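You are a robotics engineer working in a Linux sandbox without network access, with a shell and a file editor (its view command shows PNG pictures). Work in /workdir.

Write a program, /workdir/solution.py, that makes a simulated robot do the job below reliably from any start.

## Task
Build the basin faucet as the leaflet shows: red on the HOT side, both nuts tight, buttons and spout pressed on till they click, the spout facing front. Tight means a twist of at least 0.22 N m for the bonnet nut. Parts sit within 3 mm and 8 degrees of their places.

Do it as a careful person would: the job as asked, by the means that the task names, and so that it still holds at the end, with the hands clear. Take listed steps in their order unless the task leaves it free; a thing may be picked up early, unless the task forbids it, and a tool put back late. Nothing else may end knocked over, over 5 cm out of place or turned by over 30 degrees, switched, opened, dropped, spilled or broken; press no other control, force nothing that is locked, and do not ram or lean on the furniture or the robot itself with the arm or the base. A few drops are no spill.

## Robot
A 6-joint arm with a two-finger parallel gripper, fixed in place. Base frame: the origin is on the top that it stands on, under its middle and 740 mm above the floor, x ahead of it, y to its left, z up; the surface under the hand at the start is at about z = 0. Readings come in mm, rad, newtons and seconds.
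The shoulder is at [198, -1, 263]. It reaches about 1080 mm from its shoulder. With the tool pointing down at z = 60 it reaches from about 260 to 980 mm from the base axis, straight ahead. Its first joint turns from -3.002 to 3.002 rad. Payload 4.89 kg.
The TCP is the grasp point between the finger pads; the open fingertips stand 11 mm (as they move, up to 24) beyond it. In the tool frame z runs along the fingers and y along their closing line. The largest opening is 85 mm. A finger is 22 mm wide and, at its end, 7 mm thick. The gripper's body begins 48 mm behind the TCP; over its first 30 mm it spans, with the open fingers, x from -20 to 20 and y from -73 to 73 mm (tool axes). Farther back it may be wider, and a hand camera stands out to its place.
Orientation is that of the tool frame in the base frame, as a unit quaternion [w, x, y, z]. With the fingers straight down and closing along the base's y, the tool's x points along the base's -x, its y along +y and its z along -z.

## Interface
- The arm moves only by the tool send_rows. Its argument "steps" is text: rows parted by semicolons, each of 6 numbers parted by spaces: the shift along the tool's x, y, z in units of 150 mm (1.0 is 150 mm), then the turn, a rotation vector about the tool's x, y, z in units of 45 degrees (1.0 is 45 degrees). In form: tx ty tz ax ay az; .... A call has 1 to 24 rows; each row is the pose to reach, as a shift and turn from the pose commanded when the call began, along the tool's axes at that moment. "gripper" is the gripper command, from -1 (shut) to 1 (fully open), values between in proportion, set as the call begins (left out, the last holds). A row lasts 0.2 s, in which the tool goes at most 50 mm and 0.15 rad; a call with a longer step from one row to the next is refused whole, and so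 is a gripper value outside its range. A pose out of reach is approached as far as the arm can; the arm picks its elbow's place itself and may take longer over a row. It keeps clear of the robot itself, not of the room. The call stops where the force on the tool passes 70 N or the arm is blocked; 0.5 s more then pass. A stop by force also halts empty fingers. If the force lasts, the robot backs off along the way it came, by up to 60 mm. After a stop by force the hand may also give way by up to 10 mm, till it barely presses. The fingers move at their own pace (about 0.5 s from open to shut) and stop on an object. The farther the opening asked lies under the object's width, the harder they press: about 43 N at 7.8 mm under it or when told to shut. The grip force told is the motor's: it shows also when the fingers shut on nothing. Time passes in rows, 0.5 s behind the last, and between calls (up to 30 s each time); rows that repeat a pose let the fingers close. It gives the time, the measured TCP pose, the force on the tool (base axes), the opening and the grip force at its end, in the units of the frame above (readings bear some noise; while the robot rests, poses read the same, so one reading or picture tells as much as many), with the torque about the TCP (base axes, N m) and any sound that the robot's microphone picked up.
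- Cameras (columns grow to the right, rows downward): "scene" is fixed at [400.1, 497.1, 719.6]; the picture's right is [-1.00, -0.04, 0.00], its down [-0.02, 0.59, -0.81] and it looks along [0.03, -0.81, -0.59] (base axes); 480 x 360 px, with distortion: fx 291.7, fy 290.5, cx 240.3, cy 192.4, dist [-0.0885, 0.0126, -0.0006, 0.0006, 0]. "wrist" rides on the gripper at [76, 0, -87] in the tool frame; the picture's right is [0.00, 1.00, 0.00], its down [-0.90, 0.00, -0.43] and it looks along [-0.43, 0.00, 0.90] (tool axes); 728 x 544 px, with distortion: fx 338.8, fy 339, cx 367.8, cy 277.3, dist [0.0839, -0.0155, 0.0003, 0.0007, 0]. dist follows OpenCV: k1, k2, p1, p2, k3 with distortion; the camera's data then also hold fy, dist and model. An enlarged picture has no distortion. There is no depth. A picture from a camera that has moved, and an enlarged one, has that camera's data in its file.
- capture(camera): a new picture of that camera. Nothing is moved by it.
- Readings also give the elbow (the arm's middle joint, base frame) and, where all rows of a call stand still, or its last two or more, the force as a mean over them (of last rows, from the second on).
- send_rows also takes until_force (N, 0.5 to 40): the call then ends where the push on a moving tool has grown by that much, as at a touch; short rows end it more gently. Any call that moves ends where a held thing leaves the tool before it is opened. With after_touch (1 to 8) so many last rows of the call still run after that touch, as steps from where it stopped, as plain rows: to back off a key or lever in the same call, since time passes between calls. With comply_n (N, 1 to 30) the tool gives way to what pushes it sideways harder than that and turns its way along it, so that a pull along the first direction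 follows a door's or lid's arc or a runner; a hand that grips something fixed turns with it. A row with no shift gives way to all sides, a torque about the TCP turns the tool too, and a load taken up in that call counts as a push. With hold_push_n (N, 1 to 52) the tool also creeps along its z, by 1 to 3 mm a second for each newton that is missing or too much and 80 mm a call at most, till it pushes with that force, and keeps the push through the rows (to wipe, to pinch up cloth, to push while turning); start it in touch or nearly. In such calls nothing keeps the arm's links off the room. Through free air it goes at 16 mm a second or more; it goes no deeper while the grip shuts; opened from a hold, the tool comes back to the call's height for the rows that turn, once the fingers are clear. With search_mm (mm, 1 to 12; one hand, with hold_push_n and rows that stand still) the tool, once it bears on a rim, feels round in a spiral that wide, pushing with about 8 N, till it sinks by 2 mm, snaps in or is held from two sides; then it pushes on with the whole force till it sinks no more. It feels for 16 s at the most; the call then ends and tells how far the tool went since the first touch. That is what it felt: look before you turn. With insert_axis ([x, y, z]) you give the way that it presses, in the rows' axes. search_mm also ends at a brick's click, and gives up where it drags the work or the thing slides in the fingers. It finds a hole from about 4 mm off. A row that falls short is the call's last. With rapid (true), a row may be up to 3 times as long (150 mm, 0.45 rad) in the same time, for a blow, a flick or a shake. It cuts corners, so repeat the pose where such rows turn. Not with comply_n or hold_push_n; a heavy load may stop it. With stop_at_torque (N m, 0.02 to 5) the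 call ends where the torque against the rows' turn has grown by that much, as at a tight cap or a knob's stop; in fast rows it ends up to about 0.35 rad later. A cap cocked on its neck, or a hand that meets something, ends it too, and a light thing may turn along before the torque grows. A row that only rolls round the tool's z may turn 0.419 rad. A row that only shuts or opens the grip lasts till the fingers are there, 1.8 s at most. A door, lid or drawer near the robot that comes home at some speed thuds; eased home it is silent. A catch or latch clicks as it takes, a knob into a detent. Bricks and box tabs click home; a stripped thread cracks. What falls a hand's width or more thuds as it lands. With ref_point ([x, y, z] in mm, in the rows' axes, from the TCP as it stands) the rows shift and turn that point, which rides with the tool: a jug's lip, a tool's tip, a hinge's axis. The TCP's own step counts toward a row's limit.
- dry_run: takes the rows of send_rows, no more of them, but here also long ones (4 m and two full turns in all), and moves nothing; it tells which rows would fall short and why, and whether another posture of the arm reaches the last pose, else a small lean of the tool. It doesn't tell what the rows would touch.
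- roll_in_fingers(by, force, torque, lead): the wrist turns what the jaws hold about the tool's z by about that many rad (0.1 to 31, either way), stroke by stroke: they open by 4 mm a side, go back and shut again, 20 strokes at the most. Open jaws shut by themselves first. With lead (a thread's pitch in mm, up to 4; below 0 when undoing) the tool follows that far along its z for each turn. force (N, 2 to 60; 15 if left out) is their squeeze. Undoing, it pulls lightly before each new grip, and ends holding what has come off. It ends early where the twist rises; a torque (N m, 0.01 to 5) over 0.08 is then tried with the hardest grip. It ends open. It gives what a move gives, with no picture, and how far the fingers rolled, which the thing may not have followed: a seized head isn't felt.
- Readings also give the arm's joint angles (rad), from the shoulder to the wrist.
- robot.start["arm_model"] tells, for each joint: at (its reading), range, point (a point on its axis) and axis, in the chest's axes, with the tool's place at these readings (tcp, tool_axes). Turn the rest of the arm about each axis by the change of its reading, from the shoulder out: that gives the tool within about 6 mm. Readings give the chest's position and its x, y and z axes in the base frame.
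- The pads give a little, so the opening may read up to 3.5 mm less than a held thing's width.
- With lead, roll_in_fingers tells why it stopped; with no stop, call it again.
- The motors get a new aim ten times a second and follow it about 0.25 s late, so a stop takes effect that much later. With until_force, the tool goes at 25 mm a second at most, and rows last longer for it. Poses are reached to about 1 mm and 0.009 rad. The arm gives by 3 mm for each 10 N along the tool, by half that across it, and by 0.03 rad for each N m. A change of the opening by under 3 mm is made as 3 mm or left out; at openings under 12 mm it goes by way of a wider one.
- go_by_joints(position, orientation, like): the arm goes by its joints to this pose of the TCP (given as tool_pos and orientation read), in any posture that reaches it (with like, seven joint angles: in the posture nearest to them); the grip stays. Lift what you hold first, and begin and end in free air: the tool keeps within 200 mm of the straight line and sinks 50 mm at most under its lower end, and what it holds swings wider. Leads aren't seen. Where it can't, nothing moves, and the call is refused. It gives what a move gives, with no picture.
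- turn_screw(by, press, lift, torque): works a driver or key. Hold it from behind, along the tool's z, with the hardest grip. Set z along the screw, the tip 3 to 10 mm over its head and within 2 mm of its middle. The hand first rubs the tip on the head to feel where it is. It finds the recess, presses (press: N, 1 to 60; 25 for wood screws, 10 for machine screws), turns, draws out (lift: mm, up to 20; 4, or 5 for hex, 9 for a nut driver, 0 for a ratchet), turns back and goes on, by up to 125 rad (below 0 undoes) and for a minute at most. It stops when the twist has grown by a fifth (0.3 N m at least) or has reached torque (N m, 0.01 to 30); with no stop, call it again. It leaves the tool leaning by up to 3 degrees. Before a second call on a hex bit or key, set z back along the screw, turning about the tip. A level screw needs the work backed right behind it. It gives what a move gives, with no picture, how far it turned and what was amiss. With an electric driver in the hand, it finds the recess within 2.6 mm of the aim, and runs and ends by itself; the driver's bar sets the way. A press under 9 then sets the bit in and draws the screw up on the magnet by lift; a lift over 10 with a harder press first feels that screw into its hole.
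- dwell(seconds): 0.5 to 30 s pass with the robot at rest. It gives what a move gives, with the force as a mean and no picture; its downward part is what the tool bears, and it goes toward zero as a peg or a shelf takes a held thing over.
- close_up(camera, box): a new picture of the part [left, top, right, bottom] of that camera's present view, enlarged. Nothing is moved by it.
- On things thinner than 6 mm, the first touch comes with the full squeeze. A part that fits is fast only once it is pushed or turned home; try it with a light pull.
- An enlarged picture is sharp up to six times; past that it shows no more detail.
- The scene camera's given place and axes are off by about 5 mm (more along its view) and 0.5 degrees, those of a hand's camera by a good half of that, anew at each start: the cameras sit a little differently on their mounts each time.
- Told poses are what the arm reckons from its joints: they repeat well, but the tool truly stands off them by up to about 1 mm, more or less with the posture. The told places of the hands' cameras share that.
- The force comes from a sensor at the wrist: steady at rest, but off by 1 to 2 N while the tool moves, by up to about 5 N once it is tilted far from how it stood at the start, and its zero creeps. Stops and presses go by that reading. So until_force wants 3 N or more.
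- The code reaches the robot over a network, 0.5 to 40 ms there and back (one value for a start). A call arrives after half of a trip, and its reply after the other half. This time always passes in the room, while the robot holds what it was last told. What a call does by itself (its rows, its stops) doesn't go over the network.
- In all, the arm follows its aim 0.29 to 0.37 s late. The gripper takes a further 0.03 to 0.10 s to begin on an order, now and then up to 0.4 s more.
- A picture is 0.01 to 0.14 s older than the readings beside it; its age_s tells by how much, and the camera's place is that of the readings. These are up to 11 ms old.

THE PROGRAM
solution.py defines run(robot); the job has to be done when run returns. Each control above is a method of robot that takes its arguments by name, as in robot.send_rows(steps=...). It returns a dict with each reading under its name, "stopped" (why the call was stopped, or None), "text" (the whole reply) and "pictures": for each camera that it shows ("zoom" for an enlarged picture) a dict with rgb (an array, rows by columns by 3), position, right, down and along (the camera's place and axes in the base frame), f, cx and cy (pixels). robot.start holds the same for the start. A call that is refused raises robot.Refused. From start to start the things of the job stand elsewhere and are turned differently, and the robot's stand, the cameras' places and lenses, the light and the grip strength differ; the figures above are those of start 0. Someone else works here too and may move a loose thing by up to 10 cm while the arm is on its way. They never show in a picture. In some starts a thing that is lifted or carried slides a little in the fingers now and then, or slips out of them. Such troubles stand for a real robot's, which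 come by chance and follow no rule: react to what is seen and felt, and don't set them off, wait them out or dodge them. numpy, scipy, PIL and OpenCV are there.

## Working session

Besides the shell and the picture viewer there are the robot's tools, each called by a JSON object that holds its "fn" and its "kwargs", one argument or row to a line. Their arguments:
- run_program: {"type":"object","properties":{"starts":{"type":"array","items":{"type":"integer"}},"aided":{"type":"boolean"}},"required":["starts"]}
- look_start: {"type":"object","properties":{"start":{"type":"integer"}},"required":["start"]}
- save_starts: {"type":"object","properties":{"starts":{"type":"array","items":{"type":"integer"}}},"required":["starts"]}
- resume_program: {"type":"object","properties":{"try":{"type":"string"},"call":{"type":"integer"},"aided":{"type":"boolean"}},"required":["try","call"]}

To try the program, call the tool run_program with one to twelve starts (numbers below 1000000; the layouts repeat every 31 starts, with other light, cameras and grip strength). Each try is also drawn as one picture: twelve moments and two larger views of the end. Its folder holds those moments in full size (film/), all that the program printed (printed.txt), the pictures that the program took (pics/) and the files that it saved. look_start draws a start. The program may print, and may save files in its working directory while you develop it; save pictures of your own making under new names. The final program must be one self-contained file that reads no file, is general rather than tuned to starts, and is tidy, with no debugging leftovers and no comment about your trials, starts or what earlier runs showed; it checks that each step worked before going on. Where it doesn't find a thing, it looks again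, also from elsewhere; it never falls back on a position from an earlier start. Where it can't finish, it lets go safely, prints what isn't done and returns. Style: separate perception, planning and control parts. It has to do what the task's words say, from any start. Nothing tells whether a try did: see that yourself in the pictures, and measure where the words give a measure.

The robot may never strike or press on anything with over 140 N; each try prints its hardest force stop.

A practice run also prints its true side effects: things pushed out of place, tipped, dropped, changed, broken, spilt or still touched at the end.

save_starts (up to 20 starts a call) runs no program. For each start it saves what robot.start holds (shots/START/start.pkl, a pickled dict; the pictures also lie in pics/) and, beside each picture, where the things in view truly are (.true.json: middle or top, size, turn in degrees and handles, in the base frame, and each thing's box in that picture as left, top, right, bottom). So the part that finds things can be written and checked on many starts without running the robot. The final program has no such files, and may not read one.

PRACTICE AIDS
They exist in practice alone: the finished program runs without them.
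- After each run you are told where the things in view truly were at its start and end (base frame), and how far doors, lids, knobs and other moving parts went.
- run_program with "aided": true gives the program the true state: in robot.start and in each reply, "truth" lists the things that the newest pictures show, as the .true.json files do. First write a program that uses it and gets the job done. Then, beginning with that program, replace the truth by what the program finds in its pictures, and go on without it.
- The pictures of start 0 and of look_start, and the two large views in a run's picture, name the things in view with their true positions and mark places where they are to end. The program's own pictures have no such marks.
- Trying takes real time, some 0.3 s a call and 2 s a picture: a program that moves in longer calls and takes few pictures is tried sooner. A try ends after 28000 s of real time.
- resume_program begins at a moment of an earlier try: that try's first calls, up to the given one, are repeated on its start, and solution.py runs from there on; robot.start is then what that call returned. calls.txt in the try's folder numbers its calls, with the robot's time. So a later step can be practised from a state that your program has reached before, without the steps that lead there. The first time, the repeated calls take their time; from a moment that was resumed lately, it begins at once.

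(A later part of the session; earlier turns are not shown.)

{"fn": "run_program", "kwargs": {
  "starts": [236,237,238,239,240,241,242,243,244,245,246,247]
}}

```text
start 236: the program ran to its end; ended at 2220 s after 916 calls; force stops 0; side effects: none; picture: runs/070_start236/film.png
truly, at the start (base frame, mm): valve cartridge middle [538.0, -409.0, 37.0], turned 109.0 degrees; trim cover middle [132.0, -292.0, 17.0], turned 145.0 degrees; cross handle middle [102.0, -386.0, 9.0], turned 52.0 degrees; valve cartridge middle [766.0, -450.0, 37.0], turned -45.0 degrees; trim cover middle [266.0, -263.0, 17.0], turned -156.0 degrees; cross handle middle [338.0, -393.0, 9.0], turned -121.0 degrees; spout seal middle [670.0, -205.0, 5.0], turned -67.0 degrees; lift rod middle [747.0, -328.0, 63.0], turned -179.0 degrees; bonnet nut middle [612.0, -109.0, 7.0], turned -36.0 degrees; index button middle [178.0, -451.0, 8.0], turned 145.0 degrees; bonnet nut middle [683.0, -141.0, 7.0], turned 110.0 degrees; index button middle [236.0, -456.0, 8.0], turned 154.0 degrees; swan spout middle [694.0, -370.0, 98.0], turned 1.0 degrees; leaflet middle [493.0, -588.0, 133.0], turned 176.0 degrees
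truly, at the end (base frame, mm): valve cartridge middle [502.0, -260.0, 75.0], turned 123.0 degrees; trim cover middle [398.0, -260.0, 67.0], turned -164.0 degrees; cross handle middle [502.0, -260.0, 93.0], turned 89.0 degrees; trim cover middle [502.0, -260.0, 67.0], turned -125.0 degrees; cross handle middle [398.0, -260.0, 93.0], turned -90.0 degrees; spout seal middle [450.0, -254.0, 55.0], turned -61.0 degrees; lift rod middle [534.0, -2.0, 5.0], turned 5.0 degrees; index button middle [502.0, -260.0, 110.0], turned -170.0 degrees; index button middle [398.0, -260.0, 110.0], turned -176.0 degrees; swan spout middle [450.0, -215.0, 137.0], turned 179.0 degrees
cover on the HOT side: the cover is no longer where it was
cover on the HOT side: the arm stopped on its way (stopped in row 20: the held thing left the tool; the commanded pose is now the measured one)
spout: the arm stopped on its way (stopped in row 8: the held thing left the tool; the commanded pose is now the measured one)
spout: the fingers met something on their way to the spout
spout: the fingers met something on their way to the spout
lift rod: the rod missed its guide
lift rod: the rod missed its guide
lift rod: the rod missed its guide
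lift rod: the arm stopped on its way (stopped in row 9: the held thing left the tool; the commanded pose is now the measured one)
lift rod: the rod missed its guide
lift rod: the rod missed its guide
lift rod: the rod missed its guide
lift rod: the rod missed its guide
lift rod: the rod missed its guide
lift rod: the rod missed its guide
lift rod: the rod missed its guide
lift rod: the rod missed its guide
Giving up: the lift rod couldn't be built in.
Not done: lift rod.

start 237: the program ran to its end; ended at 923 s after 538 calls; force stops 0; side effects: none; picture: runs/070_start237/film.png
truly, at the start (base frame, mm): valve cartridge middle [797.0, -430.0, 37.0], turned -38.0 degrees; trim cover middle [138.0, -414.0, 17.0], turned -145.0 degrees; cross handle middle [226.0, -319.0, 9.0], turned -65.0 degrees; valve cartridge middle [474.0, -429.0, 37.0], turned -64.0 degrees; trim cover middle [273.0, -195.0, 17.0], turned -178.0 degrees; cross handle middle [118.0, -304.0, 9.0], turned 104.0 degrees; spout seal middle [791.0, -195.0, 5.0], turned 10.0 degrees; bonnet nut middle [638.0, -221.0, 7.0], turned -153.0 degrees; index button middle [288.0, -427.0, 8.0], turned 16.0 degrees; bonnet nut middle [711.0, -126.0, 7.0], turned 172.0 degrees; index button middle [393.0, -370.0, 8.0], turned 3.0 degrees; swan spout middle [669.0, -394.0, 98.0], turned 18.0 degrees
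truly, at the end (base frame, mm): trim cover middle [502.0, -260.0, 67.0], turned -55.0 degrees; cross handle middle [502.0, -260.0, 93.0], turned 0.0 degrees; trim cover middle [398.0, -260.0, 67.0], turned 167.0 degrees; cross handle middle [398.0, -260.0, 93.0], turned -180.0 degrees; lift rod middle [448.0, -278.0, 87.0], turned -15.0 degrees; index button middle [502.0, -260.0, 110.0], turned 46.0 degrees; index button middle [398.0, -260.0, 110.0], turned 33.0 degrees; swan spout middle [450.0, -215.0, 137.0], turned -180.0 degrees; leaflet middle [450.0, -588.0, 133.0], turned 180.0 degrees
nut on the COLD side: the nut is no longer where it was
The faucet is built.

start 238: the program ran to its end; ended at 761 s after 434 calls; force stops 0; side effects: none; picture: runs/070_start238/film.png
truly, at the start (base frame, mm): valve cartridge middle [926.0, -188.0, 37.0], turned -147.0 degrees; trim cover middle [400.0, -330.0, 17.0], turned -3.0 degrees; cross handle middle [456.0, -415.0, 9.0], turned 35.0 degrees; valve cartridge middle [570.0, -349.0, 37.0], turned 111.0 degrees; trim cover middle [279.0, -200.0, 17.0], turned -77.0 degrees; cross handle middle [277.0, -527.0, 9.0], turned 98.0 degrees; spout seal middle [619.0, -117.0, 5.0], turned 110.0 degrees; lift rod middle [867.0, -388.0, 63.0], turned 142.0 degrees; bonnet nut middle [682.0, -321.0, 7.0], turned 150.0 degrees; index button middle [307.0, -353.0, 8.0], turned -75.0 degrees; bonnet nut middle [775.0, -165.0, 7.0], turned -171.0 degrees; index button middle [308.0, -267.0, 8.0], turned 31.0 degrees; swan spout middle [799.0, -388.0, 98.0], turned -39.0 degrees
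truly, at the end (base frame, mm): trim cover middle [602.0, -260.0, 67.0], turned 56.0 degrees; cross handle middle [602.0, -261.0, 93.0], turned 0.0 degrees; trim cover middle [498.0, -259.0, 67.0], turned -63.0 degrees; cross handle middle [498.0, -260.0, 93.0], turned 90.0 degrees; spout seal middle [550.0, -254.0, 55.0], turned 34.0 degrees; lift rod middle [552.0, -278.0, 87.0], turned 45.0 degrees; index button middle [602.0, -260.0, 110.0], turned -46.0 degrees; index button middle [498.0, -260.0, 110.0], turned 61.0 degrees; swan spout middle [550.0, -215.0, 137.0], turned -180.0 degrees; leaflet middle [546.0, -592.0, 133.0], turned 177.0 degrees
The faucet is built.

start 239: the program ran to its end; ended at 812 s after 451 calls; force stops 0; side effects: none; picture: runs/070_start239/film.png
truly, at the start (base frame, mm): valve cartridge middle [687.0, -149.0, 37.0], turned 157.0 degrees; trim cover middle [609.0, -130.0, 17.0], turned -130.0 degrees; cross handle middle [603.0, -437.0, 9.0], turned 87.0 degrees; valve cartridge middle [817.0, -210.0, 37.0], turned -33.0 degrees; trim cover middle [422.0, -394.0, 17.0], turned 53.0 degrees; cross handle middle [456.0, -151.0, 9.0], turned -128.0 degrees; spout seal middle [836.0, -124.0, 5.0], turned 71.0 degrees; lift rod middle [786.0, -364.0, 63.0], turned 176.0 degrees; bonnet nut middle [711.0, -209.0, 7.0], turned 172.0 degrees; index button middle [244.0, -300.0, 8.0], turned 28.0 degrees; bonnet nut middle [719.0, -82.0, 7.0], turned -174.0 degrees; index button middle [561.0, -376.0, 8.0], turned -69.0 degrees; swan spout middle [729.0, -402.0, 98.0], turned -4.0 degrees
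truly, at the end (base frame, mm): trim cover middle [602.0, -260.0, 67.0], turned -179.0 degrees; cross handle middle [498.0, -260.0, 93.0], turned 89.0 degrees; trim cover middle [497.0, -260.0, 67.0], turned 54.0 degrees; cross handle middle [602.0, -260.0, 93.0], turned -91.0 degrees; spout seal middle [550.0, -254.0, 55.0], turned 66.0 degrees; lift rod middle [552.0, -279.0, 87.0], turned 121.0 degrees; index button middle [602.0, -260.0, 110.0], turned 89.0 degrees; index button middle [498.0, -260.0, 110.0], turned -54.0 degrees; swan spout middle [550.0, -215.0, 137.0], turned 180.0 degrees; leaflet middle [573.0, -611.0, 133.0], turned 179.0 degrees
The faucet is built.

start 240: the program ran to its end; ended at 793 s after 439 calls; force stops 0; side effects: none; picture: runs/070_start240/film.png
truly, at the start (base frame, mm): valve cartridge middle [767.0, -400.0, 37.0], turned 55.0 degrees; trim cover middle [314.0, -353.0, 17.0], turned 170.0 degrees; cross handle middle [439.0, -407.0, 9.0], turned -44.0 degrees; valve cartridge middle [794.0, -141.0, 37.0], turned 77.0 degrees; trim cover middle [444.0, -159.0, 17.0], turned 41.0 degrees; cross handle middle [177.0, -239.0, 9.0], turned -134.0 degrees; spout seal middle [910.0, -354.0, 5.0], turned -97.0 degrees; lift rod middle [594.0, -359.0, 63.0], turned -151.0 degrees; bonnet nut middle [525.0, -73.0, 7.0], turned 72.0 degrees; index button middle [166.0, -348.0, 8.0], turned -49.0 degrees; bonnet nut middle [751.0, -209.0, 7.0], turned -155.0 degrees; index button middle [229.0, -357.0, 8.0], turned -143.0 degrees; swan spout middle [567.0, -421.0, 98.0], turned 28.0 degrees; valve rack middle [617.0, -346.0, 22.0], turned -151.0 degrees
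truly, at the end (base frame, mm): trim cover middle [397.0, -260.0, 67.0], turned 170.0 degrees; cross handle middle [398.0, -260.0, 93.0], turned 0.0 degrees; trim cover middle [503.0, -260.0, 67.0], turned 72.0 degrees; cross handle middle [502.0, -260.0, 93.0], turned -90.0 degrees; lift rod middle [452.0, -278.0, 87.0], turned 166.0 degrees; index button middle [502.0, -260.0, 110.0], turned 26.0 degrees; index button middle [398.0, -260.0, 110.0], turned -98.0 degrees; swan spout middle [450.0, -215.0, 137.0], turned -179.0 degrees; valve rack middle [616.0, -346.0, 22.0], turned -151.0 degrees; leaflet middle [436.0, -595.0, 133.0], turned 178.0 degrees
The faucet is built.

start 241: the program ran to its end; ended at 779 s after 428 calls; force stops 0; side effects: none; picture: runs/070_start241/film.png
truly, at the start (base frame, mm): valve cartridge middle [703.0, -191.0, 37.0], turned 159.0 degrees; trim cover middle [522.0, -102.0, 17.0], turned -109.0 degrees; cross handle middle [553.0, -399.0, 9.0], turned -57.0 degrees; valve cartridge middle [621.0, -420.0, 37.0], turned 85.0 degrees; trim cover middle [211.0, -335.0, 17.0], turned -112.0 degrees; cross handle middle [320.0, -274.0, 9.0], turned 55.0 degrees; spout seal middle [677.0, -329.0, 5.0], turned 54.0 degrees; lift rod middle [852.0, -317.0, 63.0], turned -161.0 degrees; bonnet nut middle [727.0, -88.0, 7.0], turned -180.0 degrees; index button middle [285.0, -488.0, 8.0], turned 163.0 degrees; bonnet nut middle [801.0, -106.0, 7.0], turned -162.0 degrees; swan spout middle [815.0, -374.0, 98.0], turned 19.0 degrees
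truly, at the end (base frame, mm): trim cover middle [498.0, -260.0, 67.0], turned -139.0 degrees; cross handle middle [498.0, -260.0, 93.0], turned -90.0 degrees; trim cover middle [602.0, -260.0, 67.0], turned -52.0 degrees; cross handle middle [602.0, -260.0, 93.0], turned 0.0 degrees; spout seal middle [550.0, -254.0, 55.0], turned 128.0 degrees; lift rod middle [552.0, -278.0, 87.0], turned 166.0 degrees; index button middle [602.0, -260.0, 110.0], turned -152.0 degrees; index button middle [498.0, -260.0, 110.0], turned 176.0 degrees; swan spout middle [550.0, -215.0, 137.0], turned -180.0 degrees; leaflet middle [635.0, -576.0, 133.0], turned -177.0 degrees
handle on the HOT side: the handle is no longer where it was
The faucet is built.

start 242: the program ran to its end; ended at 817 s after 423 calls; force stops 0; side effects: none; picture: runs/070_start242/film.png
truly, at the start (base frame, mm): valve cartridge middle [500.0, 179.0, 37.0], turned -123.0 degrees; trim cover middle [305.0, 166.0, 17.0], turned 98.0 degrees; cross handle middle [257.0, -165.0, 9.0], turned -177.0 degrees; valve cartridge middle [669.0, 33.0, 37.0], turned 109.0 degrees; trim cover middle [301.0, -272.0, 17.0], turned -172.0 degrees; cross handle middle [415.0, -74.0, 9.0], turned 127.0 degrees; spout seal middle [699.0, 82.0, 5.0], turned -129.0 degrees; lift rod middle [591.0, 157.0, 63.0], turned -139.0 degrees; bonnet nut middle [337.0, 283.0, 7.0], turned 54.0 degrees; bonnet nut middle [489.0, 255.0, 7.0], turned -70.0 degrees; swan spout middle [579.0, 90.0, 98.0], turned 41.0 degrees; leaflet middle [569.0, -220.0, 133.0], turned -132.0 degrees; valve rack middle [611.0, 175.0, 22.0], turned -139.0 degrees
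truly, at the end (base frame, mm): trim cover middle [363.0, 65.0, 67.0], turned 39.0 degrees; cross handle middle [362.0, 66.0, 93.0], turned -135.0 degrees; trim cover middle [288.0, -8.0, 67.0], turned 158.0 degrees; cross handle middle [288.0, -8.0, 93.0], turned 135.0 degrees; spout seal middle [321.0, 33.0, 55.0], turned -134.0 degrees; lift rod middle [339.0, 17.0, 87.0], turned 169.0 degrees; index button middle [362.0, 65.0, 110.0], turned -51.0 degrees; index button middle [288.0, -8.0, 110.0], turned 75.0 degrees; swan spout middle [293.0, 60.0, 137.0], turned -135.0 degrees; leaflet middle [569.0, -220.0, 133.0], turned -132.0 degrees
The faucet is built.

start 243: the program ran to its end; ended at 862 s after 476 calls; force stops 0; side effects: none; picture: runs/070_start243/film.png
truly, at the start (base frame, mm): valve cartridge middle [912.0, -116.0, 37.0], turned -160.0 degrees; trim cover middle [549.0, -394.0, 17.0], turned 168.0 degrees; cross handle middle [482.0, -106.0, 9.0], turned -156.0 degrees; valve cartridge middle [736.0, -267.0, 14.0], turned 75.0 degrees; trim cover middle [312.0, -393.0, 17.0], turned -52.0 degrees; cross handle middle [356.0, -246.0, 9.0], turned 106.0 degrees; spout seal middle [626.0, -90.0, 5.0], turned 37.0 degrees; lift rod middle [805.0, -313.0, 63.0], turned 176.0 degrees; bonnet nut middle [680.0, -72.0, 7.0], turned -172.0 degrees; bonnet nut middle [749.0, -137.0, 7.0], turned -174.0 degrees; swan spout middle [748.0, -350.0, 98.0], turned -5.0 degrees
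truly, at the end (base frame, mm): trim cover middle [498.0, -260.0, 67.0], turned -177.0 degrees; cross handle middle [498.0, -260.0, 93.0], turned -180.0 degrees; trim cover middle [602.0, -261.0, 67.0], turned -38.0 degrees; cross handle middle [602.0, -261.0, 93.0], turned 90.0 degrees; spout seal middle [550.0, -254.0, 55.0], turned -90.0 degrees; lift rod middle [548.0, -279.0, 87.0], turned -59.0 degrees; index button middle [602.0, -260.0, 110.0], turned -104.0 degrees; index button middle [498.0, -260.0, 110.0], turned -37.0 degrees; swan spout middle [549.0, -215.0, 137.0], turned -179.0 degrees; leaflet middle [483.0, -603.0, 133.0], turned 178.0 degrees
The faucet is built.

start 244: the program ran to its end; ended at 838 s after 477 calls; force stops 0; side effects: none; picture: runs/070_start244/film.png
truly, at the start (base frame, mm): valve cartridge middle [444.0, -232.0, 37.0], turned -74.0 degrees; trim cover middle [692.0, -96.0, 17.0], turned 175.0 degrees; cross handle middle [462.0, -337.0, 9.0], turned -103.0 degrees; valve cartridge middle [555.0, 48.0, 37.0], turned 129.0 degrees; trim cover middle [931.0, -243.0, 17.0], turned -25.0 degrees; cross handle middle [812.0, -186.0, 9.0], turned 47.0 degrees; spout seal middle [327.0, -214.0, 5.0], turned 174.0 degrees; lift rod middle [547.0, -44.0, 63.0], turned -36.0 degrees; bonnet nut middle [396.0, -117.0, 7.0], turned -21.0 degrees; index button middle [795.0, -426.0, 8.0], turned -11.0 degrees; bonnet nut middle [332.0, 13.0, 7.0], turned -71.0 degrees; index button middle [848.0, -385.0, 8.0], turned -176.0 degrees; swan spout middle [615.0, -41.0, 98.0], turned 144.0 degrees; leaflet middle [824.0, 27.0, 133.0], turned -41.0 degrees; valve rack middle [526.0, -29.0, 22.0], turned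 -36.0 degrees
truly, at the end (base frame, mm): trim cover middle [610.0, -242.0, 67.0], turned 145.0 degrees; cross handle middle [609.0, -242.0, 93.0], turned -45.0 degrees; trim cover middle [536.0, -168.0, 67.0], turned -27.0 degrees; cross handle middle [536.0, -168.0, 93.0], turned 44.0 degrees; spout seal middle [568.0, -209.0, 55.0], turned -128.0 degrees; lift rod middle [585.0, -191.0, 87.0], turned -150.0 degrees; index button middle [536.0, -168.0, 110.0], turned -11.0 degrees; index button middle [609.0, -242.0, 110.0], turned -161.0 degrees; swan spout middle [541.0, -237.0, 137.0], turned -45.0 degrees; valve rack middle [526.0, -28.0, 22.0], turned -36.0 degrees; leaflet middle [824.0, 27.0, 133.0], turned -41.0 degrees
cover on the COLD side: the fingers met something on their way to the cover
The faucet is built.

start 245: the program ran to its end; ended at 867 s after 456 calls; force stops 0; side effects: none; picture: runs/070_start245/film.png
truly, at the start (base frame, mm): valve cartridge middle [529.0, -69.0, 37.0], turned 124.0 degrees; trim cover middle [312.0, -265.0, 17.0], turned 121.0 degrees; cross handle middle [450.0, -107.0, 9.0], turned -86.0 degrees; valve cartridge middle [588.0, 269.0, 37.0], turned 115.0 degrees; trim cover middle [316.0, 129.0, 17.0], turned -100.0 degrees; cross handle middle [238.0, -121.0, 9.0], turned 115.0 degrees; spout seal middle [679.0, 352.0, 5.0], turned -100.0 degrees; lift rod middle [586.0, 106.0, 63.0], turned -123.0 degrees; bonnet nut middle [447.0, 171.0, 7.0], turned -72.0 degrees; index button middle [269.0, -187.0, 8.0], turned -162.0 degrees; bonnet nut middle [475.0, 293.0, 7.0], turned -119.0 degrees; index button middle [405.0, -229.0, 8.0], turned -37.0 degrees; swan spout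 middle [592.0, 38.0, 98.0], turned 57.0 degrees
truly, at the end (base frame, mm): trim cover middle [324.0, -43.0, 67.0], turned 136.0 degrees; cross handle middle [397.0, 30.0, 93.0], turned -46.0 degrees; trim cover middle [397.0, 29.0, 67.0], turned -101.0 degrees; cross handle middle [324.0, -44.0, 93.0], turned 135.0 degrees; spout seal middle [356.0, -3.0, 55.0], turned -164.0 degrees; lift rod middle [375.0, -18.0, 87.0], turned 166.0 degrees; index button middle [397.0, 30.0, 110.0], turned -87.0 degrees; index button middle [323.0, -44.0, 110.0], turned -23.0 degrees; swan spout middle [329.0, 25.0, 137.0], turned -135.0 degrees; leaflet middle [577.0, -243.0, 133.0], turned -135.0 degrees
nut on the COLD side: the nut is no longer where it was
The faucet is built.

start 246: the program ran to its end; ended at 814 s after 478 calls; force stops 0; side effects: none; picture: runs/070_start246/film.png
truly, at the start (base frame, mm): valve cartridge middle [727.0, -194.0, 37.0], turned -6.0 degrees; trim cover middle [455.0, -371.0, 17.0], turned 102.0 degrees; cross handle middle [145.0, -267.0, 9.0], turned 1.0 degrees; valve cartridge middle [583.0, -315.0, 37.0], turned 141.0 degrees; trim cover middle [250.0, -148.0, 17.0], turned 143.0 degrees; cross handle middle [512.0, -119.0, 9.0], turned -14.0 degrees; spout seal middle [929.0, -232.0, 5.0], turned 60.0 degrees; lift rod middle [755.0, -349.0, 63.0], turned -158.0 degrees; bonnet nut middle [625.0, -160.0, 7.0], turned -142.0 degrees; bonnet nut middle [700.0, -133.0, 7.0], turned -168.0 degrees; index button middle [303.0, -350.0, 8.0], turned -28.0 degrees; swan spout middle [721.0, -408.0, 98.0], turned 22.0 degrees; leaflet middle [419.0, -570.0, 133.0], turned 176.0 degrees
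truly, at the end (base frame, mm): trim cover middle [503.0, -260.0, 67.0], turned 117.0 degrees; cross handle middle [502.0, -260.0, 93.0], turned 90.0 degrees; trim cover middle [398.0, -260.0, 67.0], turned 159.0 degrees; cross handle middle [398.0, -260.0, 93.0], turned 0.0 degrees; lift rod middle [452.0, -278.0, 87.0], turned 180.0 degrees; index button middle [502.0, -260.0, 110.0], turned 51.0 degrees; index button middle [398.0, -260.0, 110.0], turned -12.0 degrees; swan spout middle [450.0, -215.0, 137.0], turned -179.0 degrees; leaflet middle [419.0, -570.0, 133.0], turned 176.0 degrees
The faucet is built.

start 247: the program ran to its end; ended at 2729 s after 1283 calls; force stops 0; side effects: faucet seal on the floor; picture: runs/070_start247/film.png
truly, at the start (base frame, mm): valve cartridge middle [771.0, -297.0, 37.0], turned 78.0 degrees; trim cover middle [202.0, -513.0, 17.0], turned 132.0 degrees; cross handle middle [484.0, -434.0, 9.0], turned 15.0 degrees; valve cartridge middle [886.0, -204.0, 37.0], turned 74.0 degrees; trim cover middle [594.0, -381.0, 17.0], turned 108.0 degrees; cross handle middle [336.0, -439.0, 9.0], turned 81.0 degrees; spout seal middle [591.0, -115.0, 5.0], turned -66.0 degrees; lift rod middle [848.0, -391.0, 63.0], turned 166.0 degrees; bonnet nut middle [707.0, -148.0, 7.0], turned -151.0 degrees; index button middle [393.0, -317.0, 8.0], turned -151.0 degrees; bonnet nut middle [830.0, -301.0, 7.0], turned 4.0 degrees; index button middle [512.0, -349.0, 8.0], turned 113.0 degrees; swan spout middle [786.0, -419.0, 98.0], turned -14.0 degrees
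truly, at the end (base frame, mm): trim cover middle [497.0, -260.0, 67.0], turned 150.0 degrees; cross handle middle [602.0, -260.0, 93.0], turned 0.0 degrees; trim cover middle [602.0, -261.0, 67.0], turned 90.0 degrees; cross handle middle [497.0, -259.0, 93.0], turned 91.0 degrees; lift rod middle [848.0, -391.0, 63.0], turned 166.0 degrees; index button middle [602.0, -260.0, 110.0], turned -122.0 degrees; index button middle [498.0, -260.0, 110.0], turned 128.0 degrees; swan spout middle [786.0, -419.0, 98.0], turned -14.0 degrees; leaflet middle [550.0, -592.0, 133.0], turned -179.0 degrees
spout seal: the seal isn't down on its seat
spout seal: no seal was seen clearly
spout seal: no seal was seen clearly
spout seal: there is no room to get at the seal
spout seal: the seal is no longer where it was
spout seal: no seal was seen clearly
Giving up: the spout seal couldn't be built in.
Not done: spout seal, spout, lift rod.
```

View /workdir/runs/070_start236/film.png

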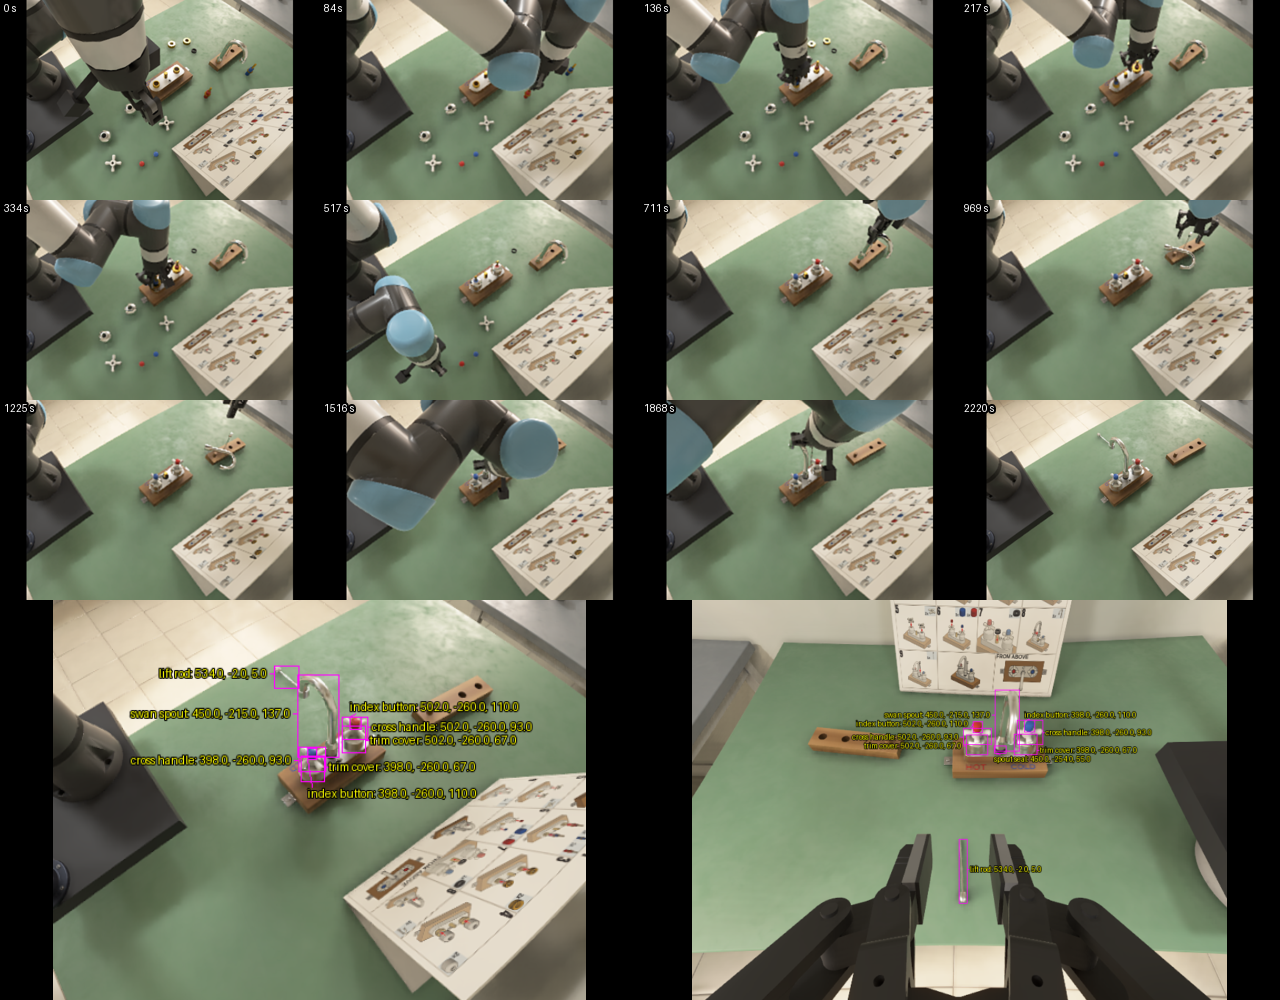

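```bash
cd /workdir; ls runs/070_start236 runs/070_start236/film; ls runs/070_start236/pics | wc -l; head -5 runs/070_start236/calls.txt | cut -c1-250; grep -n "search_mm\|heard\|left the tool" runs/070_start236/calls.txt | cut -c1-200 | tail -30; cat dev/x_state.py dev/x_resume2.py
```

```text
runs/070_start236:
calls.txt
film
film.png
pics
printed.txt
solution.py

runs/070_start236/film:
00_0s.png
01_84s.png
02_136s.png
03_217s.png
04_334s.png
05_517s.png
06_711s.png
07_969s.png
08_1225s.png
09_1516s.png
10_1868s.png
11_2220s.png
492
1 2.7 s send_rows
2 4.9 s send_rows
3 4.9 s capture
4 9.2 s send_rows
5 9.2 s close_up

def _run(robot):
    w=Worker(robot); w.find_bench(); w.survey(); b=w.bench
    _pk.dump(dict(mount=w.camera.mount,table=w.camera.table_colour,offset=w.arm.offset,body=b.body,rack=b.rack,leaflet=b.leaflet,loose=[(p.kind,p.pose,p.score) for p in b.loose]),open('state.pkl','wb'))

def _run(robot):
    """STATE (a run of x_state on the same start), FIRST, LAST"""
    e=_pk.load(open(f'/workdir/runs/{STATE}/state.pkl','rb'))
    robot.start=_pk.load(open(f"/workdir/shots/{STATE.split('start')[1]}/start.pkl",'rb'))
    w=Worker(robot); arm=w.arm
    arm.note(robot.dwell(seconds=0.5)); arm.aim=arm.pose; arm.adopt_offset(e['offset'])
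    w.camera.mount=e['mount']; w.camera.table_colour=e['table']
    B=w.bench=Bench(e['body']); B.rack=e['rack']; B.leaflet=e['leaflet']
    B.loose=[Part(*p) for p in e['loose'] if p[0] in [s.kind for s in LEAFLET_STEPS[FIRST+1:]]]
    B.fitted=[Part(s.kind,s.poses(B.body)[0]) for s in LEAFLET_STEPS[:FIRST]]
    w.recover()
    try:
        for s in LEAFLET_STEPS[FIRST:LAST+1]: w.build_in(s)
    except Setback as e: print('FAILED',e)
    w.let_go()
```

```bash
cd /workdir; ls runs/070_start236/pics | grep png | tail -110 | tr '\n' ' '; echo; awk '$1>=640' runs/070_start236/calls.txt | awk '{printf "%s:%s:%s ",$1,$2,substr($4,1,5)}'; cat dev/mont.py
```

```text
534_wrist.png 535_zoom.png 537_zoom.png 540_zoom.png 543_zoom.png 554_wrist.png 555_zoom.png 557_zoom.png 560_zoom.png 563_zoom.png 570_zoom.png 578_zoom.png 580_wrist.png 581_zoom.png 583_zoom.png 586_zoom.png 590_wrist.png 592_wrist.png 593_zoom.png 595_zoom.png 597_zoom.png 600_zoom.png 611_wrist.png 612_zoom.png 614_zoom.png 616_zoom.png 619_zoom.png 627_zoom.png 635_zoom.png 643_wrist.png 644_zoom.png 646_zoom.png 648_zoom.png 651_zoom.png 657_zoom.png 666_zoom.png 674_wrist.png 675_zoom.png 677_zoom.png 679_zoom.png 682_zoom.png 688_zoom.png 695_zoom.png 704_wrist.png 705_zoom.png 707_zoom.png 709_zoom.png 712_zoom.png 720_zoom.png 722_zoom.png 725_zoom.png 727_zoom.png 732_wrist.png 734_wrist.png 736_wrist.png 737_zoom.png 740_zoom.png 742_zoom.png 746_zoom.png 752_zoom.png 760_zoom.png 768_wrist.png 769_zoom.png 771_zoom.png 773_zoom.png 776_zoom.png 782_zoom.png 794_zoom.png 802_wrist.png 803_zoom.png 805_zoom.png 807_zoom.png 810_zoom.png 816_zoom.png 825_zoom.png 833_wrist.png 834_zoom.png 836_zoom.png 838_zoom.png 841_zoom.png 847_zoom.png 855_zoom.png 863_wrist.png 864_zoom.png 867_zoom.png 869_zoom.png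 872_zoom.png 878_zoom.png 885_zoom.png 893_wrist.png 894_zoom.png 896_zoom.png 898_zoom.png 901_zoom.png 907_zoom.png 914_zoom.png 923_wrist.png 924_zoom.png 926_zoom.png 928_zoom.png 931_zoom.png 937_zoom.png 945_zoom.png 953_wrist.png 954_zoom.png 956_zoom.png 958_zoom.png 961_zoom.png 967_zoom.png 976_zoom.png 
640:1601.1:send_ 641:1602.1:send_ 642:1603.3:send_ 643:1607.1:send_ 644:1607.1:captu 645:1610.8:close 646:1613.8:send_ 647:1613.8:close 648:1618.3:send_ 649:1618.3:close 650:1619.6:dry_r 651:1625.0:send_ 652:1625.0:close 653:1626.2:send_ 654:1628.6:send_ 655:1629.6:send_ 656:1631.1:send_ 657:1634.0:send_ 658:1635.6:send_ 659:1638.4:send_ 660:1638.4:close 661:1641.7:send_ 662:1641.7:close 663:1647.5:send_ 664:1648.4:send_ 665:1648.4:close 666:1652.7:send_ 667:1652.7:close 668:1656.4:send_ 669:1660.5:send_ 670:1662.5:send_ 671:1663.8:send_ 672:1663.8:captu 673:1671.2:send_ 674:1671.2:captu 675:1677.4:send_ 676:1677.4:captu 677:1680.5:close 678:1683.9:send_ 679:1683.9:close 680:1687.3:send_ 681:1687.3:close 682:1688.6:dry_r 683:1694.0:send_ 684:1694.8:send_ 685:1694.8:close 686:1696.0:send_ 687:1698.4:send_ 688:1699.5:send_ 689:1700.9:send_ 690:1706.6:send_ 691:1706.6:close 692:1708.9:send_ 693:1714.4:send_ 694:1716.4:send_ 695:1717.5:send_ 696:1718.5:send_ 697:1719.5:send_ 698:1721.2:send_ 699:1721.2:close 700:1728.8:send_ 701:1732.0:send_ 702:1733.0:send_ 703:1735.7:send_ 704:1736.7:send_ 705:1738.0:send_ 706:1741.7:send_ 707:1741.7:captu 708:1745.4:close 709:1748.4:send_ 710:1748.4:close 711:1752.9:send_ 712:1752.9:close 713:1754.0:dry_r 714:1759.2:send_ 715:1759.2:close 716:1760.4:send_ 717:1762.8:send_ 718:1763.9:send_ 719:1765.3:send_ 720:1771.5:send_ 721:1771.5:close 722:1773.8:send_ 723:1779.1:send_ 724:1780.3:send_ 725:1797.5:send_ 726:1798.7:send_ 727:1811.4:send_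 728:1812.5:send_ 729:1813.5:send_ 730:1814.6:send_ 731:1816.2:send_ 732:1816.2:close 733:1823.8:send_ 734:1826.8:send_ 735:1827.8:send_ 736:1830.3:send_ 737:1831.4:send_ 738:1832.6:send_ 739:1836.3:send_ 740:1836.3:captu 741:1840.0:close 742:1843.0:send_ 743:1843.0:close 744:1847.5:send_ 745:1847.5:close 746:1848.6:dry_r 747:1853.6:send_ 748:1853.6:close 749:1854.8:send_ 750:1857.2:send_ 751:1858.3:send_ 752:1859.7:send_ 753:1865.9:send_ 754:1865.9:close 755:1868.1:send_ 756:1873.5:send_ 757:1875.7:send_ 758:1876.7:send_ 759:1877.7:send_ 760:1878.8:send_ 761:1880.4:send_ 762:1880.4:close 763:1888.2:send_ 764:1891.2:send_ 765:1892.2:send_ 766:1894.7:send_ 767:1895.7:send_ 768:1896.9:send_ 769:1900.7:send_ 770:1900.7:captu 771:1903.8:close 772:1906.9:send_ 773:1906.9:close 774:1911.4:send_ 775:1911.4:close 776:1912.8:dry_r 777:1918.1:send_ 778:1918.1:close 779:1919.2:send_ 780:1921.7:send_ 781:1922.7:send_ 782:1924.1:send_ 783:1930.4:send_ 784:1930.4:close 785:1932.8:send_ 786:1938.2:send_ 787:1940.3:send_ 788:1941.4:send_ 789:1942.4:send_ 790:1943.4:send_ 791:1945.1:send_ 792:1945.1:close 793:1952.9:send_ 794:1956.1:send_ 795:1957.2:send_ 796:1959.7:send_ 797:1960.8:send_ 798:1962.0:send_ 799:1965.7:send_ 800:1965.7:captu 801:1968.7:close 802:1971.7:send_ 803:1971.7:close 804:1976.2:send_ 805:1976.2:close 806:1977.4:dry_r 807:1982.6:send_ 808:1982.6:close 809:1983.8:send_ 810:1986.2:send_ 811:1987.2:send_ 812:1988.7:send_ 813:1994.8:send_ 814:1994.8:close 815:1996.9:send_ 816:2002.3:send_ 817:2004.5:send_ 818:2005.5:send_ 819:2006.6:send_ 820:2008.2:send_ 821:2008.2:close 822:2015.9:send_ 823:2019.0:send_ 824:2020.0:send_ 825:2022.6:send_ 826:2023.7:send_ 827:2024.9:send_ 828:2028.7:send_ 829:2028.7:captu 830:2032.4:close 831:2035.4:send_ 832:2035.4:close 833:2040.0:send_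 834:2040.0:close 835:2041.0:dry_r 836:2046.0:send_ 837:2046.0:close 838:2047.1:send_ 839:2049.6:send_ 840:2050.6:send_ 841:2052.0:send_ 842:2058.3:send_ 843:2058.3:close 844:2060.7:send_ 845:2066.1:send_ 846:2068.1:send_ 847:2069.1:send_ 848:2070.1:send_ 849:2071.8:send_ 850:2071.8:close 851:2079.3:send_ 852:2082.5:send_ 853:2083.6:send_ 854:2086.1:send_ 855:2087.1:send_ 856:2088.3:send_ 857:2092.1:send_ 858:2092.1:captu 859:2095.4:close 860:2098.5:send_ 861:2098.5:close 862:2103.0:send_ 863:2103.0:close 864:2104.1:dry_r 865:2109.2:send_ 866:2109.2:close 867:2110.3:send_ 868:2112.7:send_ 869:2113.8:send_ 870:2115.2:send_ 871:2121.4:send_ 872:2121.4:close 873:2123.7:send_ 874:2129.2:send_ 875:2131.3:send_ 876:2132.3:send_ 877:2133.4:send_ 878:2134.4:send_ 879:2136.0:send_ 880:2136.0:close 881:2143.9:send_ 882:2146.9:send_ 883:2147.9:send_ 884:2150.6:send_ 885:2151.6:send_ 886:2152.9:send_ 887:2156.6:send_ 888:2156.6:captu 889:2160.4:close 890:2163.5:send_ 891:2163.5:close 892:2168.0:send_ 893:2168.0:close 894:2169.2:dry_r 895:2174.5:send_ 896:2174.5:close 897:2175.7:send_ 898:2178.1:send_ 899:2179.1:send_ 900:2180.5:send_ 901:2186.6:send_ 902:2186.6:close 903:2188.9:send_ 904:2194.3:send_ 905:2196.3:send_ 906:2197.4:send_ 907:2198.4:send_ 908:2199.4:send_ 909:2201.1:send_ 910:2201.1:close 911:2208.6:send_ 912:2212.1:send_ 913:2214.6:send_ 914:2215.6:send_ 915:2216.9:send_ 916:2219.5:send_ import sys,cv2,numpy as np
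def mont(files,out,cols=3,w=660,rot=False):
    ims=[]
    for f in files:
        m=cv2.imread(f) if isinstance(f,str) else f
        h=int(w*0.75)
        s=min(w/m.shape[1],h/m.shape[0])
        m=cv2.resize(m,None,fx=s,fy=s,interpolation=cv2.INTER_AREA if s<1 else cv2.INTER_CUBIC)
        if rot: m=m[::-1,::-1]
        c=np.zeros((h,w,3),np.uint8); c[:m.shape[0],:m.shape[1]]=m[:h,:w]
        if isinstance(f,str): cv2.putText(c,'/'.join(f.split('/')[-3::2]),(4,16),0,0.5,(0,255,255),1)
        ims.append(c)
    while len(ims)%cols: ims.append(ims[0]*0)
    cv2.imwrite(out,np.vstack([np.hstack(ims[r:r+cols]) for r in range(0,len(ims),cols)]))
if __name__=='__main__':
    mont(sys.argv[4:],sys.argv[1],int(sys.argv[2]),abs(int(sys.argv[3])),int(sys.argv[3])<0)
```

```bash
cd /workdir; sed -n 125,393p src/55_planning.py
```

```text
        return [self.poses(body)[0] @ rigid(turn=spin * Z) for spin in spins]


def on_both_sides(kind, height, **details):
    sides = (("HOT", kind.format("red"), BOSS_X["red"]), ("COLD", kind.format("blue"), BOSS_X["blue"]))
    return [Seat(f"{name} on the {side} side", name, (x, 0, height), **details) for side, name, x in sides]


LEAFLET_STEPS = (
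    *on_both_sides("{} cartridge", 38, hover=98, mouth=26),
    *on_both_sides("nut", 57, rest=THREAD_LENGTH),
    *on_both_sides("cover", 50),
    *on_both_sides("handle", 84, spins=QUARTERS, mouth=28),
    *on_both_sides("{} button", 102, rest=1.5),
    Seat("spout seal", "seal", (*SPIGOT_AT, 50), rest=17),
    Seat("spout", "spout", (*SPIGOT_AT, 59), spins=(FRONT,), mouth=19),
    Seat("lift rod", "rod", (*GUIDE_AT, 28), mouth=27),
)


@dataclass(frozen=True)
class Band:
    """Where the pads can take a part: the spot between them, the width there, and how far the tips reach past it."""
    spot: tuple
    width: float
    depth: float
    spins: tuple = ANY_SPIN
    drawback: float = 0.0
    most_tilt: float = np.pi / 2  # from the part's axis, either way up


CARTRIDGE_BANDS = (Band((0, 0, 38), 17, 7), Band((0, 0, 62), 8, 9, drawback=3), Band((0, 0, 15), 18, 6, drawback=3))
BANDS = {
    "red cartridge": CARTRIDGE_BANDS,
    "blue cartridge": CARTRIDGE_BANDS,
    "nut": (Band((0, 0, 7), 36, 5),),
    "cover": (Band((0, 0, 13), 45, 9),),
    "handle": (Band((0, 0, 9.5), 37, 6.5, tuple(np.add(QUARTERS, np.pi / 4)), most_tilt=0.25),
               Band((0, 0, 9.5), 57, 6.5, QUARTERS, 3)),
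    "red button": (Band((0, 0, 7), 18, 4),),
    "blue button": (Band((0, 0, 7), 18, 4),),
    "seal": (Band((0, 0, 5), 25, 2.8),),
    "spout": (Band((3, 0, 100), 16, 6.5, (0.0,)), Band((3, 0, 100), 16, 6.5, (np.pi,), 2),
              *(Band((0, 0, z), 16, 6, drawback=4) for z in (54, 66, 80))),
    "rod": (Band((0, 0, 109), 13, 14), *(Band((0, 0, z), 4, 5, drawback=4) for z in (80, 55))),
}


@dataclass
class Grasp:
    """A part as it sits in the tool's frame, its width there, whether it can be fitted from this grasp, the opening
    with which the hand comes for it, and the opening that the fingers closed to."""
    load: Part
    width: float
    cost: float
    can_fit: bool
    opening: float = MOST_OPENING
    closed_to: float = 0.0

    def tool_for(self, pose):
        return pose @ inverse(self.load.pose)


@dataclass
class Placing:
    """Where a held part is to go, and the opening that lets go of it there."""
    pose: np.ndarray
    cost: float
    opening: float
    on_seat: bool = True


def width_between_pads(load, tip):
    x, y, z = load.hull.T
    return 2 * np.abs(y[(np.abs(x) < 11) & (np.abs(y) < 40) & (z < tip) & (z > tip - 37)]).max(initial=0)


def grasps_of(part, tilt):
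    """The grasps that lean so far from the part's axis, with level fingertips that stay above the ground."""
    ground = part.hull[:, 2].min()
    for band in (band for band in BANDS[part.kind] if min(tilt, np.pi - tilt) <= band.most_tilt):
        tip = fingertip(band.width)
        for spin, lean, aside in product(band.spins, {tilt, -tilt}, (0, 6, -6) if tilt else (0,)):
            pose = rigid(band.spot, spin * Z) @ rigid(turn=lean * Y) @ UPSIDE_DOWN
            rise_x, rise_y, rise_z, height = (part.pose @ pose)[2]
            if rise_z < -STEEP and abs(rise_y) < 0.2:
                spare = height - ground - 1.8 + aside * rise_x - 11 * abs(rise_x) - (band.width / 2 + 7) * abs(rise_y)
                depth = min(band.depth, spare / -rise_z)
                load = Part(part.kind, inverse(pose @ rigid((aside, 0, depth - tip))))
                if depth > 1 and abs(width_between_pads(load, tip) - band.width) < 2.5:
                    cost = band.drawback + TILT_COST * tilt + 2 * (1 - depth / band.depth) + abs(aside) / 12
                    can_fit = part.kind in RACKED or tilt in FITTING_TILTS and not band.drawback
                    yield Grasp(load, band.width, cost, can_fit)


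def leaning_hands(reach, half_width=0.0, tilts=FITTING_TILTS):
    """The tool's poses, straight down and leaning, each with its cost. At the origin is a point so far along the tool,
    and in a leaning hand so far towards its lower side."""
    return [(2 * TILT_COST * tilt, rigid(turn=lean * Y) @ UPSIDE_DOWN @ rigid((np.sign(lean) * half_width, 0, -reach)))
            for tilt in tilts for lean in {tilt, -tilt}]


def standoff(tool, part):
    """The tool drawn back along its axis till the fingertips are well clear of the part and of any overhang."""
    room = 25 + 1.3 * depth_under_plate(part)
    return tool @ rigid((0, 0, min(0.0, carry(inverse(tool), part.hull)[:, 2].min() - fingertip(10) - room)))


class Planner:
    """Chooses grasps and places among the things on the bench."""

    def __init__(self, bench, kinematics, tool, without=None):
        self.bench, self.kinematics, self.roll = bench, kinematics, kinematics.roll(tool)
        self.space = Space(bench.obstacles(without), kinematics)

    def awkwardness(self, tool, opening):
        return self.space.crowding([tool], opening) + 0.1 * abs(self.kinematics.roll(tool) - self.roll)

    def access(self, tool, part, width):
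        """The cost of bringing the open hand round a part or away from it, and the best opening for that."""
        outer = standoff(tool, part)
        way = [blend(tool, outer, share) for share in (0, 0.33, 0.67, 1)]
        own, options = Space(part.hull, self.kinematics), []
        for margin in (9, 6, 4, 2.5):
            opening = width + 2 * margin
            if all(own.room(pose, opening).min() > 0.1 for pose in way):
                options.append((self.space.crowding(way, opening) + 2 * (1 - margin / 9) ** 2, opening))
        cost, opening = min(options, default=(np.inf, 0))
        if cost < TOO_CROWDED:
            lift = self.above(outer) + ([] if depth_under_plate(part) else self.above(tool))
            cost += self.space.crowding(lift, opening)
        return cost, opening

    def above(self, tool):
        return [self.kinematics.within_reach(shifted(tool, height * Z)) for height in (30, 60, 100, 150)]

    def best_of(self, grasp, targets):
        tools = [(grasp.tool_for(target), target) for target in targets]
        options = [(self.awkwardness(tool, grasp.width), tool, target) for tool, target in tools if tool[2, 2] < -STEEP]
        placings = []
        for cost, tool, target in sorted(options, key=lambda option: option[0])[:6]:
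            if cost < TOO_CROWDED:
                more, opening = self.access(tool, Part(grasp.load.kind, target), grasp.width)
                placings.append(Placing(target, cost + more, opening))
        return min((placing for placing in placings if placing.cost < TOO_CROWDED), key=by_cost, default=None)

    def free_spot(self, near):
        """An open place on the table, if possible near by, which the hand reaches with ease."""
        spots = carry(self.bench.body, lattice(np.arange(-400, 401, 40), np.arange(-240, 161, 40), [0]))
        free = np.minimum(cdist(spots[:, :2], self.space.points[::3, :2]).min(1), 130)
        out = np.linalg.norm((spots - self.kinematics.shoulder)[:, :2], axis=1)
        spare = np.array([min(self.kinematics.spare(self.kinematics.pose(spot + 60 * Z, -Z, 0))) for spot in spots])
        unhandy = np.maximum(np.abs(out - 540) - 110, 0) + 2 * np.maximum(110 - spare, 0)
        return spots[np.argmax(4 * free - np.linalg.norm(spots - near, axis=1) - 5 * unhandy)]

    def on_table(self, grasp, near):
        """Where a held part can be set down to be taken anew, as nearly upright as the grasp allows. It isn't laid
        with its top towards the robot, since the hand couldn't come for it from there."""
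        spot, load = self.free_spot(near), grasp.load
        outward = unit((spot - self.kinematics.shoulder) * [1, 1, 0])
        tips = carry(inverse(load.pose), np.vstack([box_corners(box) for box in hand_boxes(grasp.width)[:2]]))
        closing = unit(load.pose[1, :3] * [1, 1, 0])
        for lean in RESTING_LEANS.get(load.kind, (0, np.pi / 2, np.pi)):
            targets = []
            for way in {lean, -lean}:
                pose = rigid(turn=way * closing)
                lift = max(-carry(pose, load.shape.hull)[:, 2].min(), 1.8 - carry(pose, tips)[:, 2].min())
                targets += [rigid(spot + lift * Z, spin * Z) @ pose for spin in ANY_SPIN]
            placing = self.best_of(grasp, [target for target in targets if target[:3, 2] @ outward > -0.2])
            if placing is not None:
                return replace(placing, cost=placing.cost + 10 + 10 * lean, on_seat=False)
        return None

    def placing(self, grasp, seat, near):
        """Where a held part goes next: onto its seat if the grasp allows, else onto the table."""
        on_seat = self.best_of(grasp, seat.poses(self.bench.body, seat.rest)) if grasp.can_fit else None
        return on_seat or self.on_table(grasp, near)

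    def viewpoints(self, part, clearance):
        """Poses from which the hand camera sees a part from different sides, with the tool so high over its top."""
        point, height = part.middle, part.hull[:, 2].max() + clearance - part.middle[2]
        options = []
        for roll in (self.roll, *np.arange(-2.8, 2.81, 0.4)):
            tool = self.kinematics.within_reach(self.kinematics.pose(point + height * Z, -Z, roll))
            eye = carry(tool, CAMERA_AT)
            aslant = angle_between(point - eye, carry(tool, 70 * Z) - eye)
            unclear = self.space.hidden(part, eye) + max(0, aslant - 0.4)
            options.append((self.awkwardness(tool, 60) + 5 * unclear, tool))
        chosen = []
        for cost, tool in sorted(options, key=lambda option: option[0]):
            new_side = all(angle_between(tool[:3, 0], other[:3, 0]) > 0.9 for other in chosen)
            if not chosen or cost < TOO_CROWDED and new_side:
                chosen.append(tool)
        return chosen

    def fingertips_at(self, point, opening, tilts=FITTING_TILTS):
        """The poses from which the lowest part of the fingertips can push down on a point, the handiest first."""
        tools = [(cost, rigid(point, spin * Z) @ hand)
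                 for cost, hand in leaning_hands(fingertip(opening), 10.5, tilts) for spin in ANY_SPIN]
        options = [(cost + self.awkwardness(tool, opening), tool) for cost, tool in tools
                   if self.kinematics.reaches(shifted(tool, -15 * Z))]
        if not options:
            raise Setback("the place is out of reach")
        return [tool for _, tool in sorted(options, key=lambda option: option[0])]

    def drag(self, part):
        """A pose with the shut fingertips on top of a part, and a level way from there that leads into the open. A
        ring on its edge would only roll to and fro, so it is drawn sideways, which tips it over."""
        points, hull, shoulder = self.space.points, part.hull, self.kinematics.shoulder
        others = KDTree(points[points[:, 2] < 200, :2])

        def freedom(way):
            too_far = max(0.0, np.linalg.norm((part.middle + DRAG * way - shoulder)[:2]) - EASY_REACH)
            return sum(others.query((hull + reach * way)[:, :2])[0].min() for reach in (5, 15, 30, 45)) - too_far

        top = hull[hull[:, 2] > hull[:, 2].max() - 1].mean(0)
        tools = self.fingertips_at(top, 0, TILTS[:6])[:30]
        headings = heading(part.pose[:3, 2]) + np.array([0, np.pi]) if part.is_ring_on_edge else ANY_SPIN
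        for way, tool in product(sorted(map(level, headings), key=freedom, reverse=True)[:8], tools):
            stroke = [shifted(tool, reach * way) for reach in np.linspace(-3, DRAG - 3, 3)]
            if (self.space.crowding(stroke, 0) < TOO_CROWDED
                    and all(self.space.crowding(self.above(end), 0) < TOO_CROWDED for end in stroke[::2])):
                return stroke[0], way
        raise Setback(f"there is no room to get at the {part.kind}")

    def ways_to_take(self, part, tilt):
        options = [replace(grasp, cost=grasp.cost + self.awkwardness(grasp.tool_for(part.pose), grasp.width + 8))
                   for grasp in grasps_of(part, tilt)]
        usable = []
        for grasp in sorted((grasp for grasp in options if grasp.cost < 2 * TOO_CROWDED), key=by_cost)[:10]:
            tool = grasp.tool_for(part.pose)
            cost, opening = self.access(tool, part, grasp.width)
            cost += 3 * self.space.hidden(part, carry(standoff(tool, part), CAMERA_AT))
            if cost < TOO_CROWDED:
                usable.append(replace(grasp, cost=grasp.cost + cost, opening=opening))
        return sorted(usable, key=by_cost)

    def grasps(self, part, seat):
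        """The grasps by which a part can be brought to its seat, or else to the table; the best first."""
        plans = []
        for tilt in TILTS:
            if any(plan.cost < TILT_COST * tilt + 5 for plan in plans):
                break
            for grasp in self.ways_to_take(part, tilt)[:3]:
                placing = self.placing(grasp, seat, part.middle)
                if placing is not None:
                    plans.append(replace(grasp, cost=grasp.cost + placing.cost))
        return sorted(plans, key=by_cost)

    def stroke(self, point, reach, opening):
        """The pose from which the hand can swing farthest and most freely clockwise round the vertical through a
        point that lies so far along it, and the angle of that swing."""
        angles, options = np.linspace(0, 2 * np.pi, 63, endpoint=False), []
        for cost, hand in leaning_hands(reach):
            tools = [rigid(point, -angle * Z) @ hand for angle in angles]
            crowding = [self.space.crowding([shifted(tool, -THREAD_LENGTH * Z)], opening) for tool in tools]
            costs = cost + np.tile(crowding, 2)
            options += [(costs[first:first + steps + 1].max() - 4 * angles[steps], tools[first], angles[steps])
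                        for steps in range(5, 26) for first in range(len(angles))]
        cost, tool, angle = min(options, key=lambda option: option[0])
        if cost > TOO_CROWDED / 2:
            raise Setback("there is no room to swing the hand")
        return tool, angle


def by_cost(option):
    return option.cost
```

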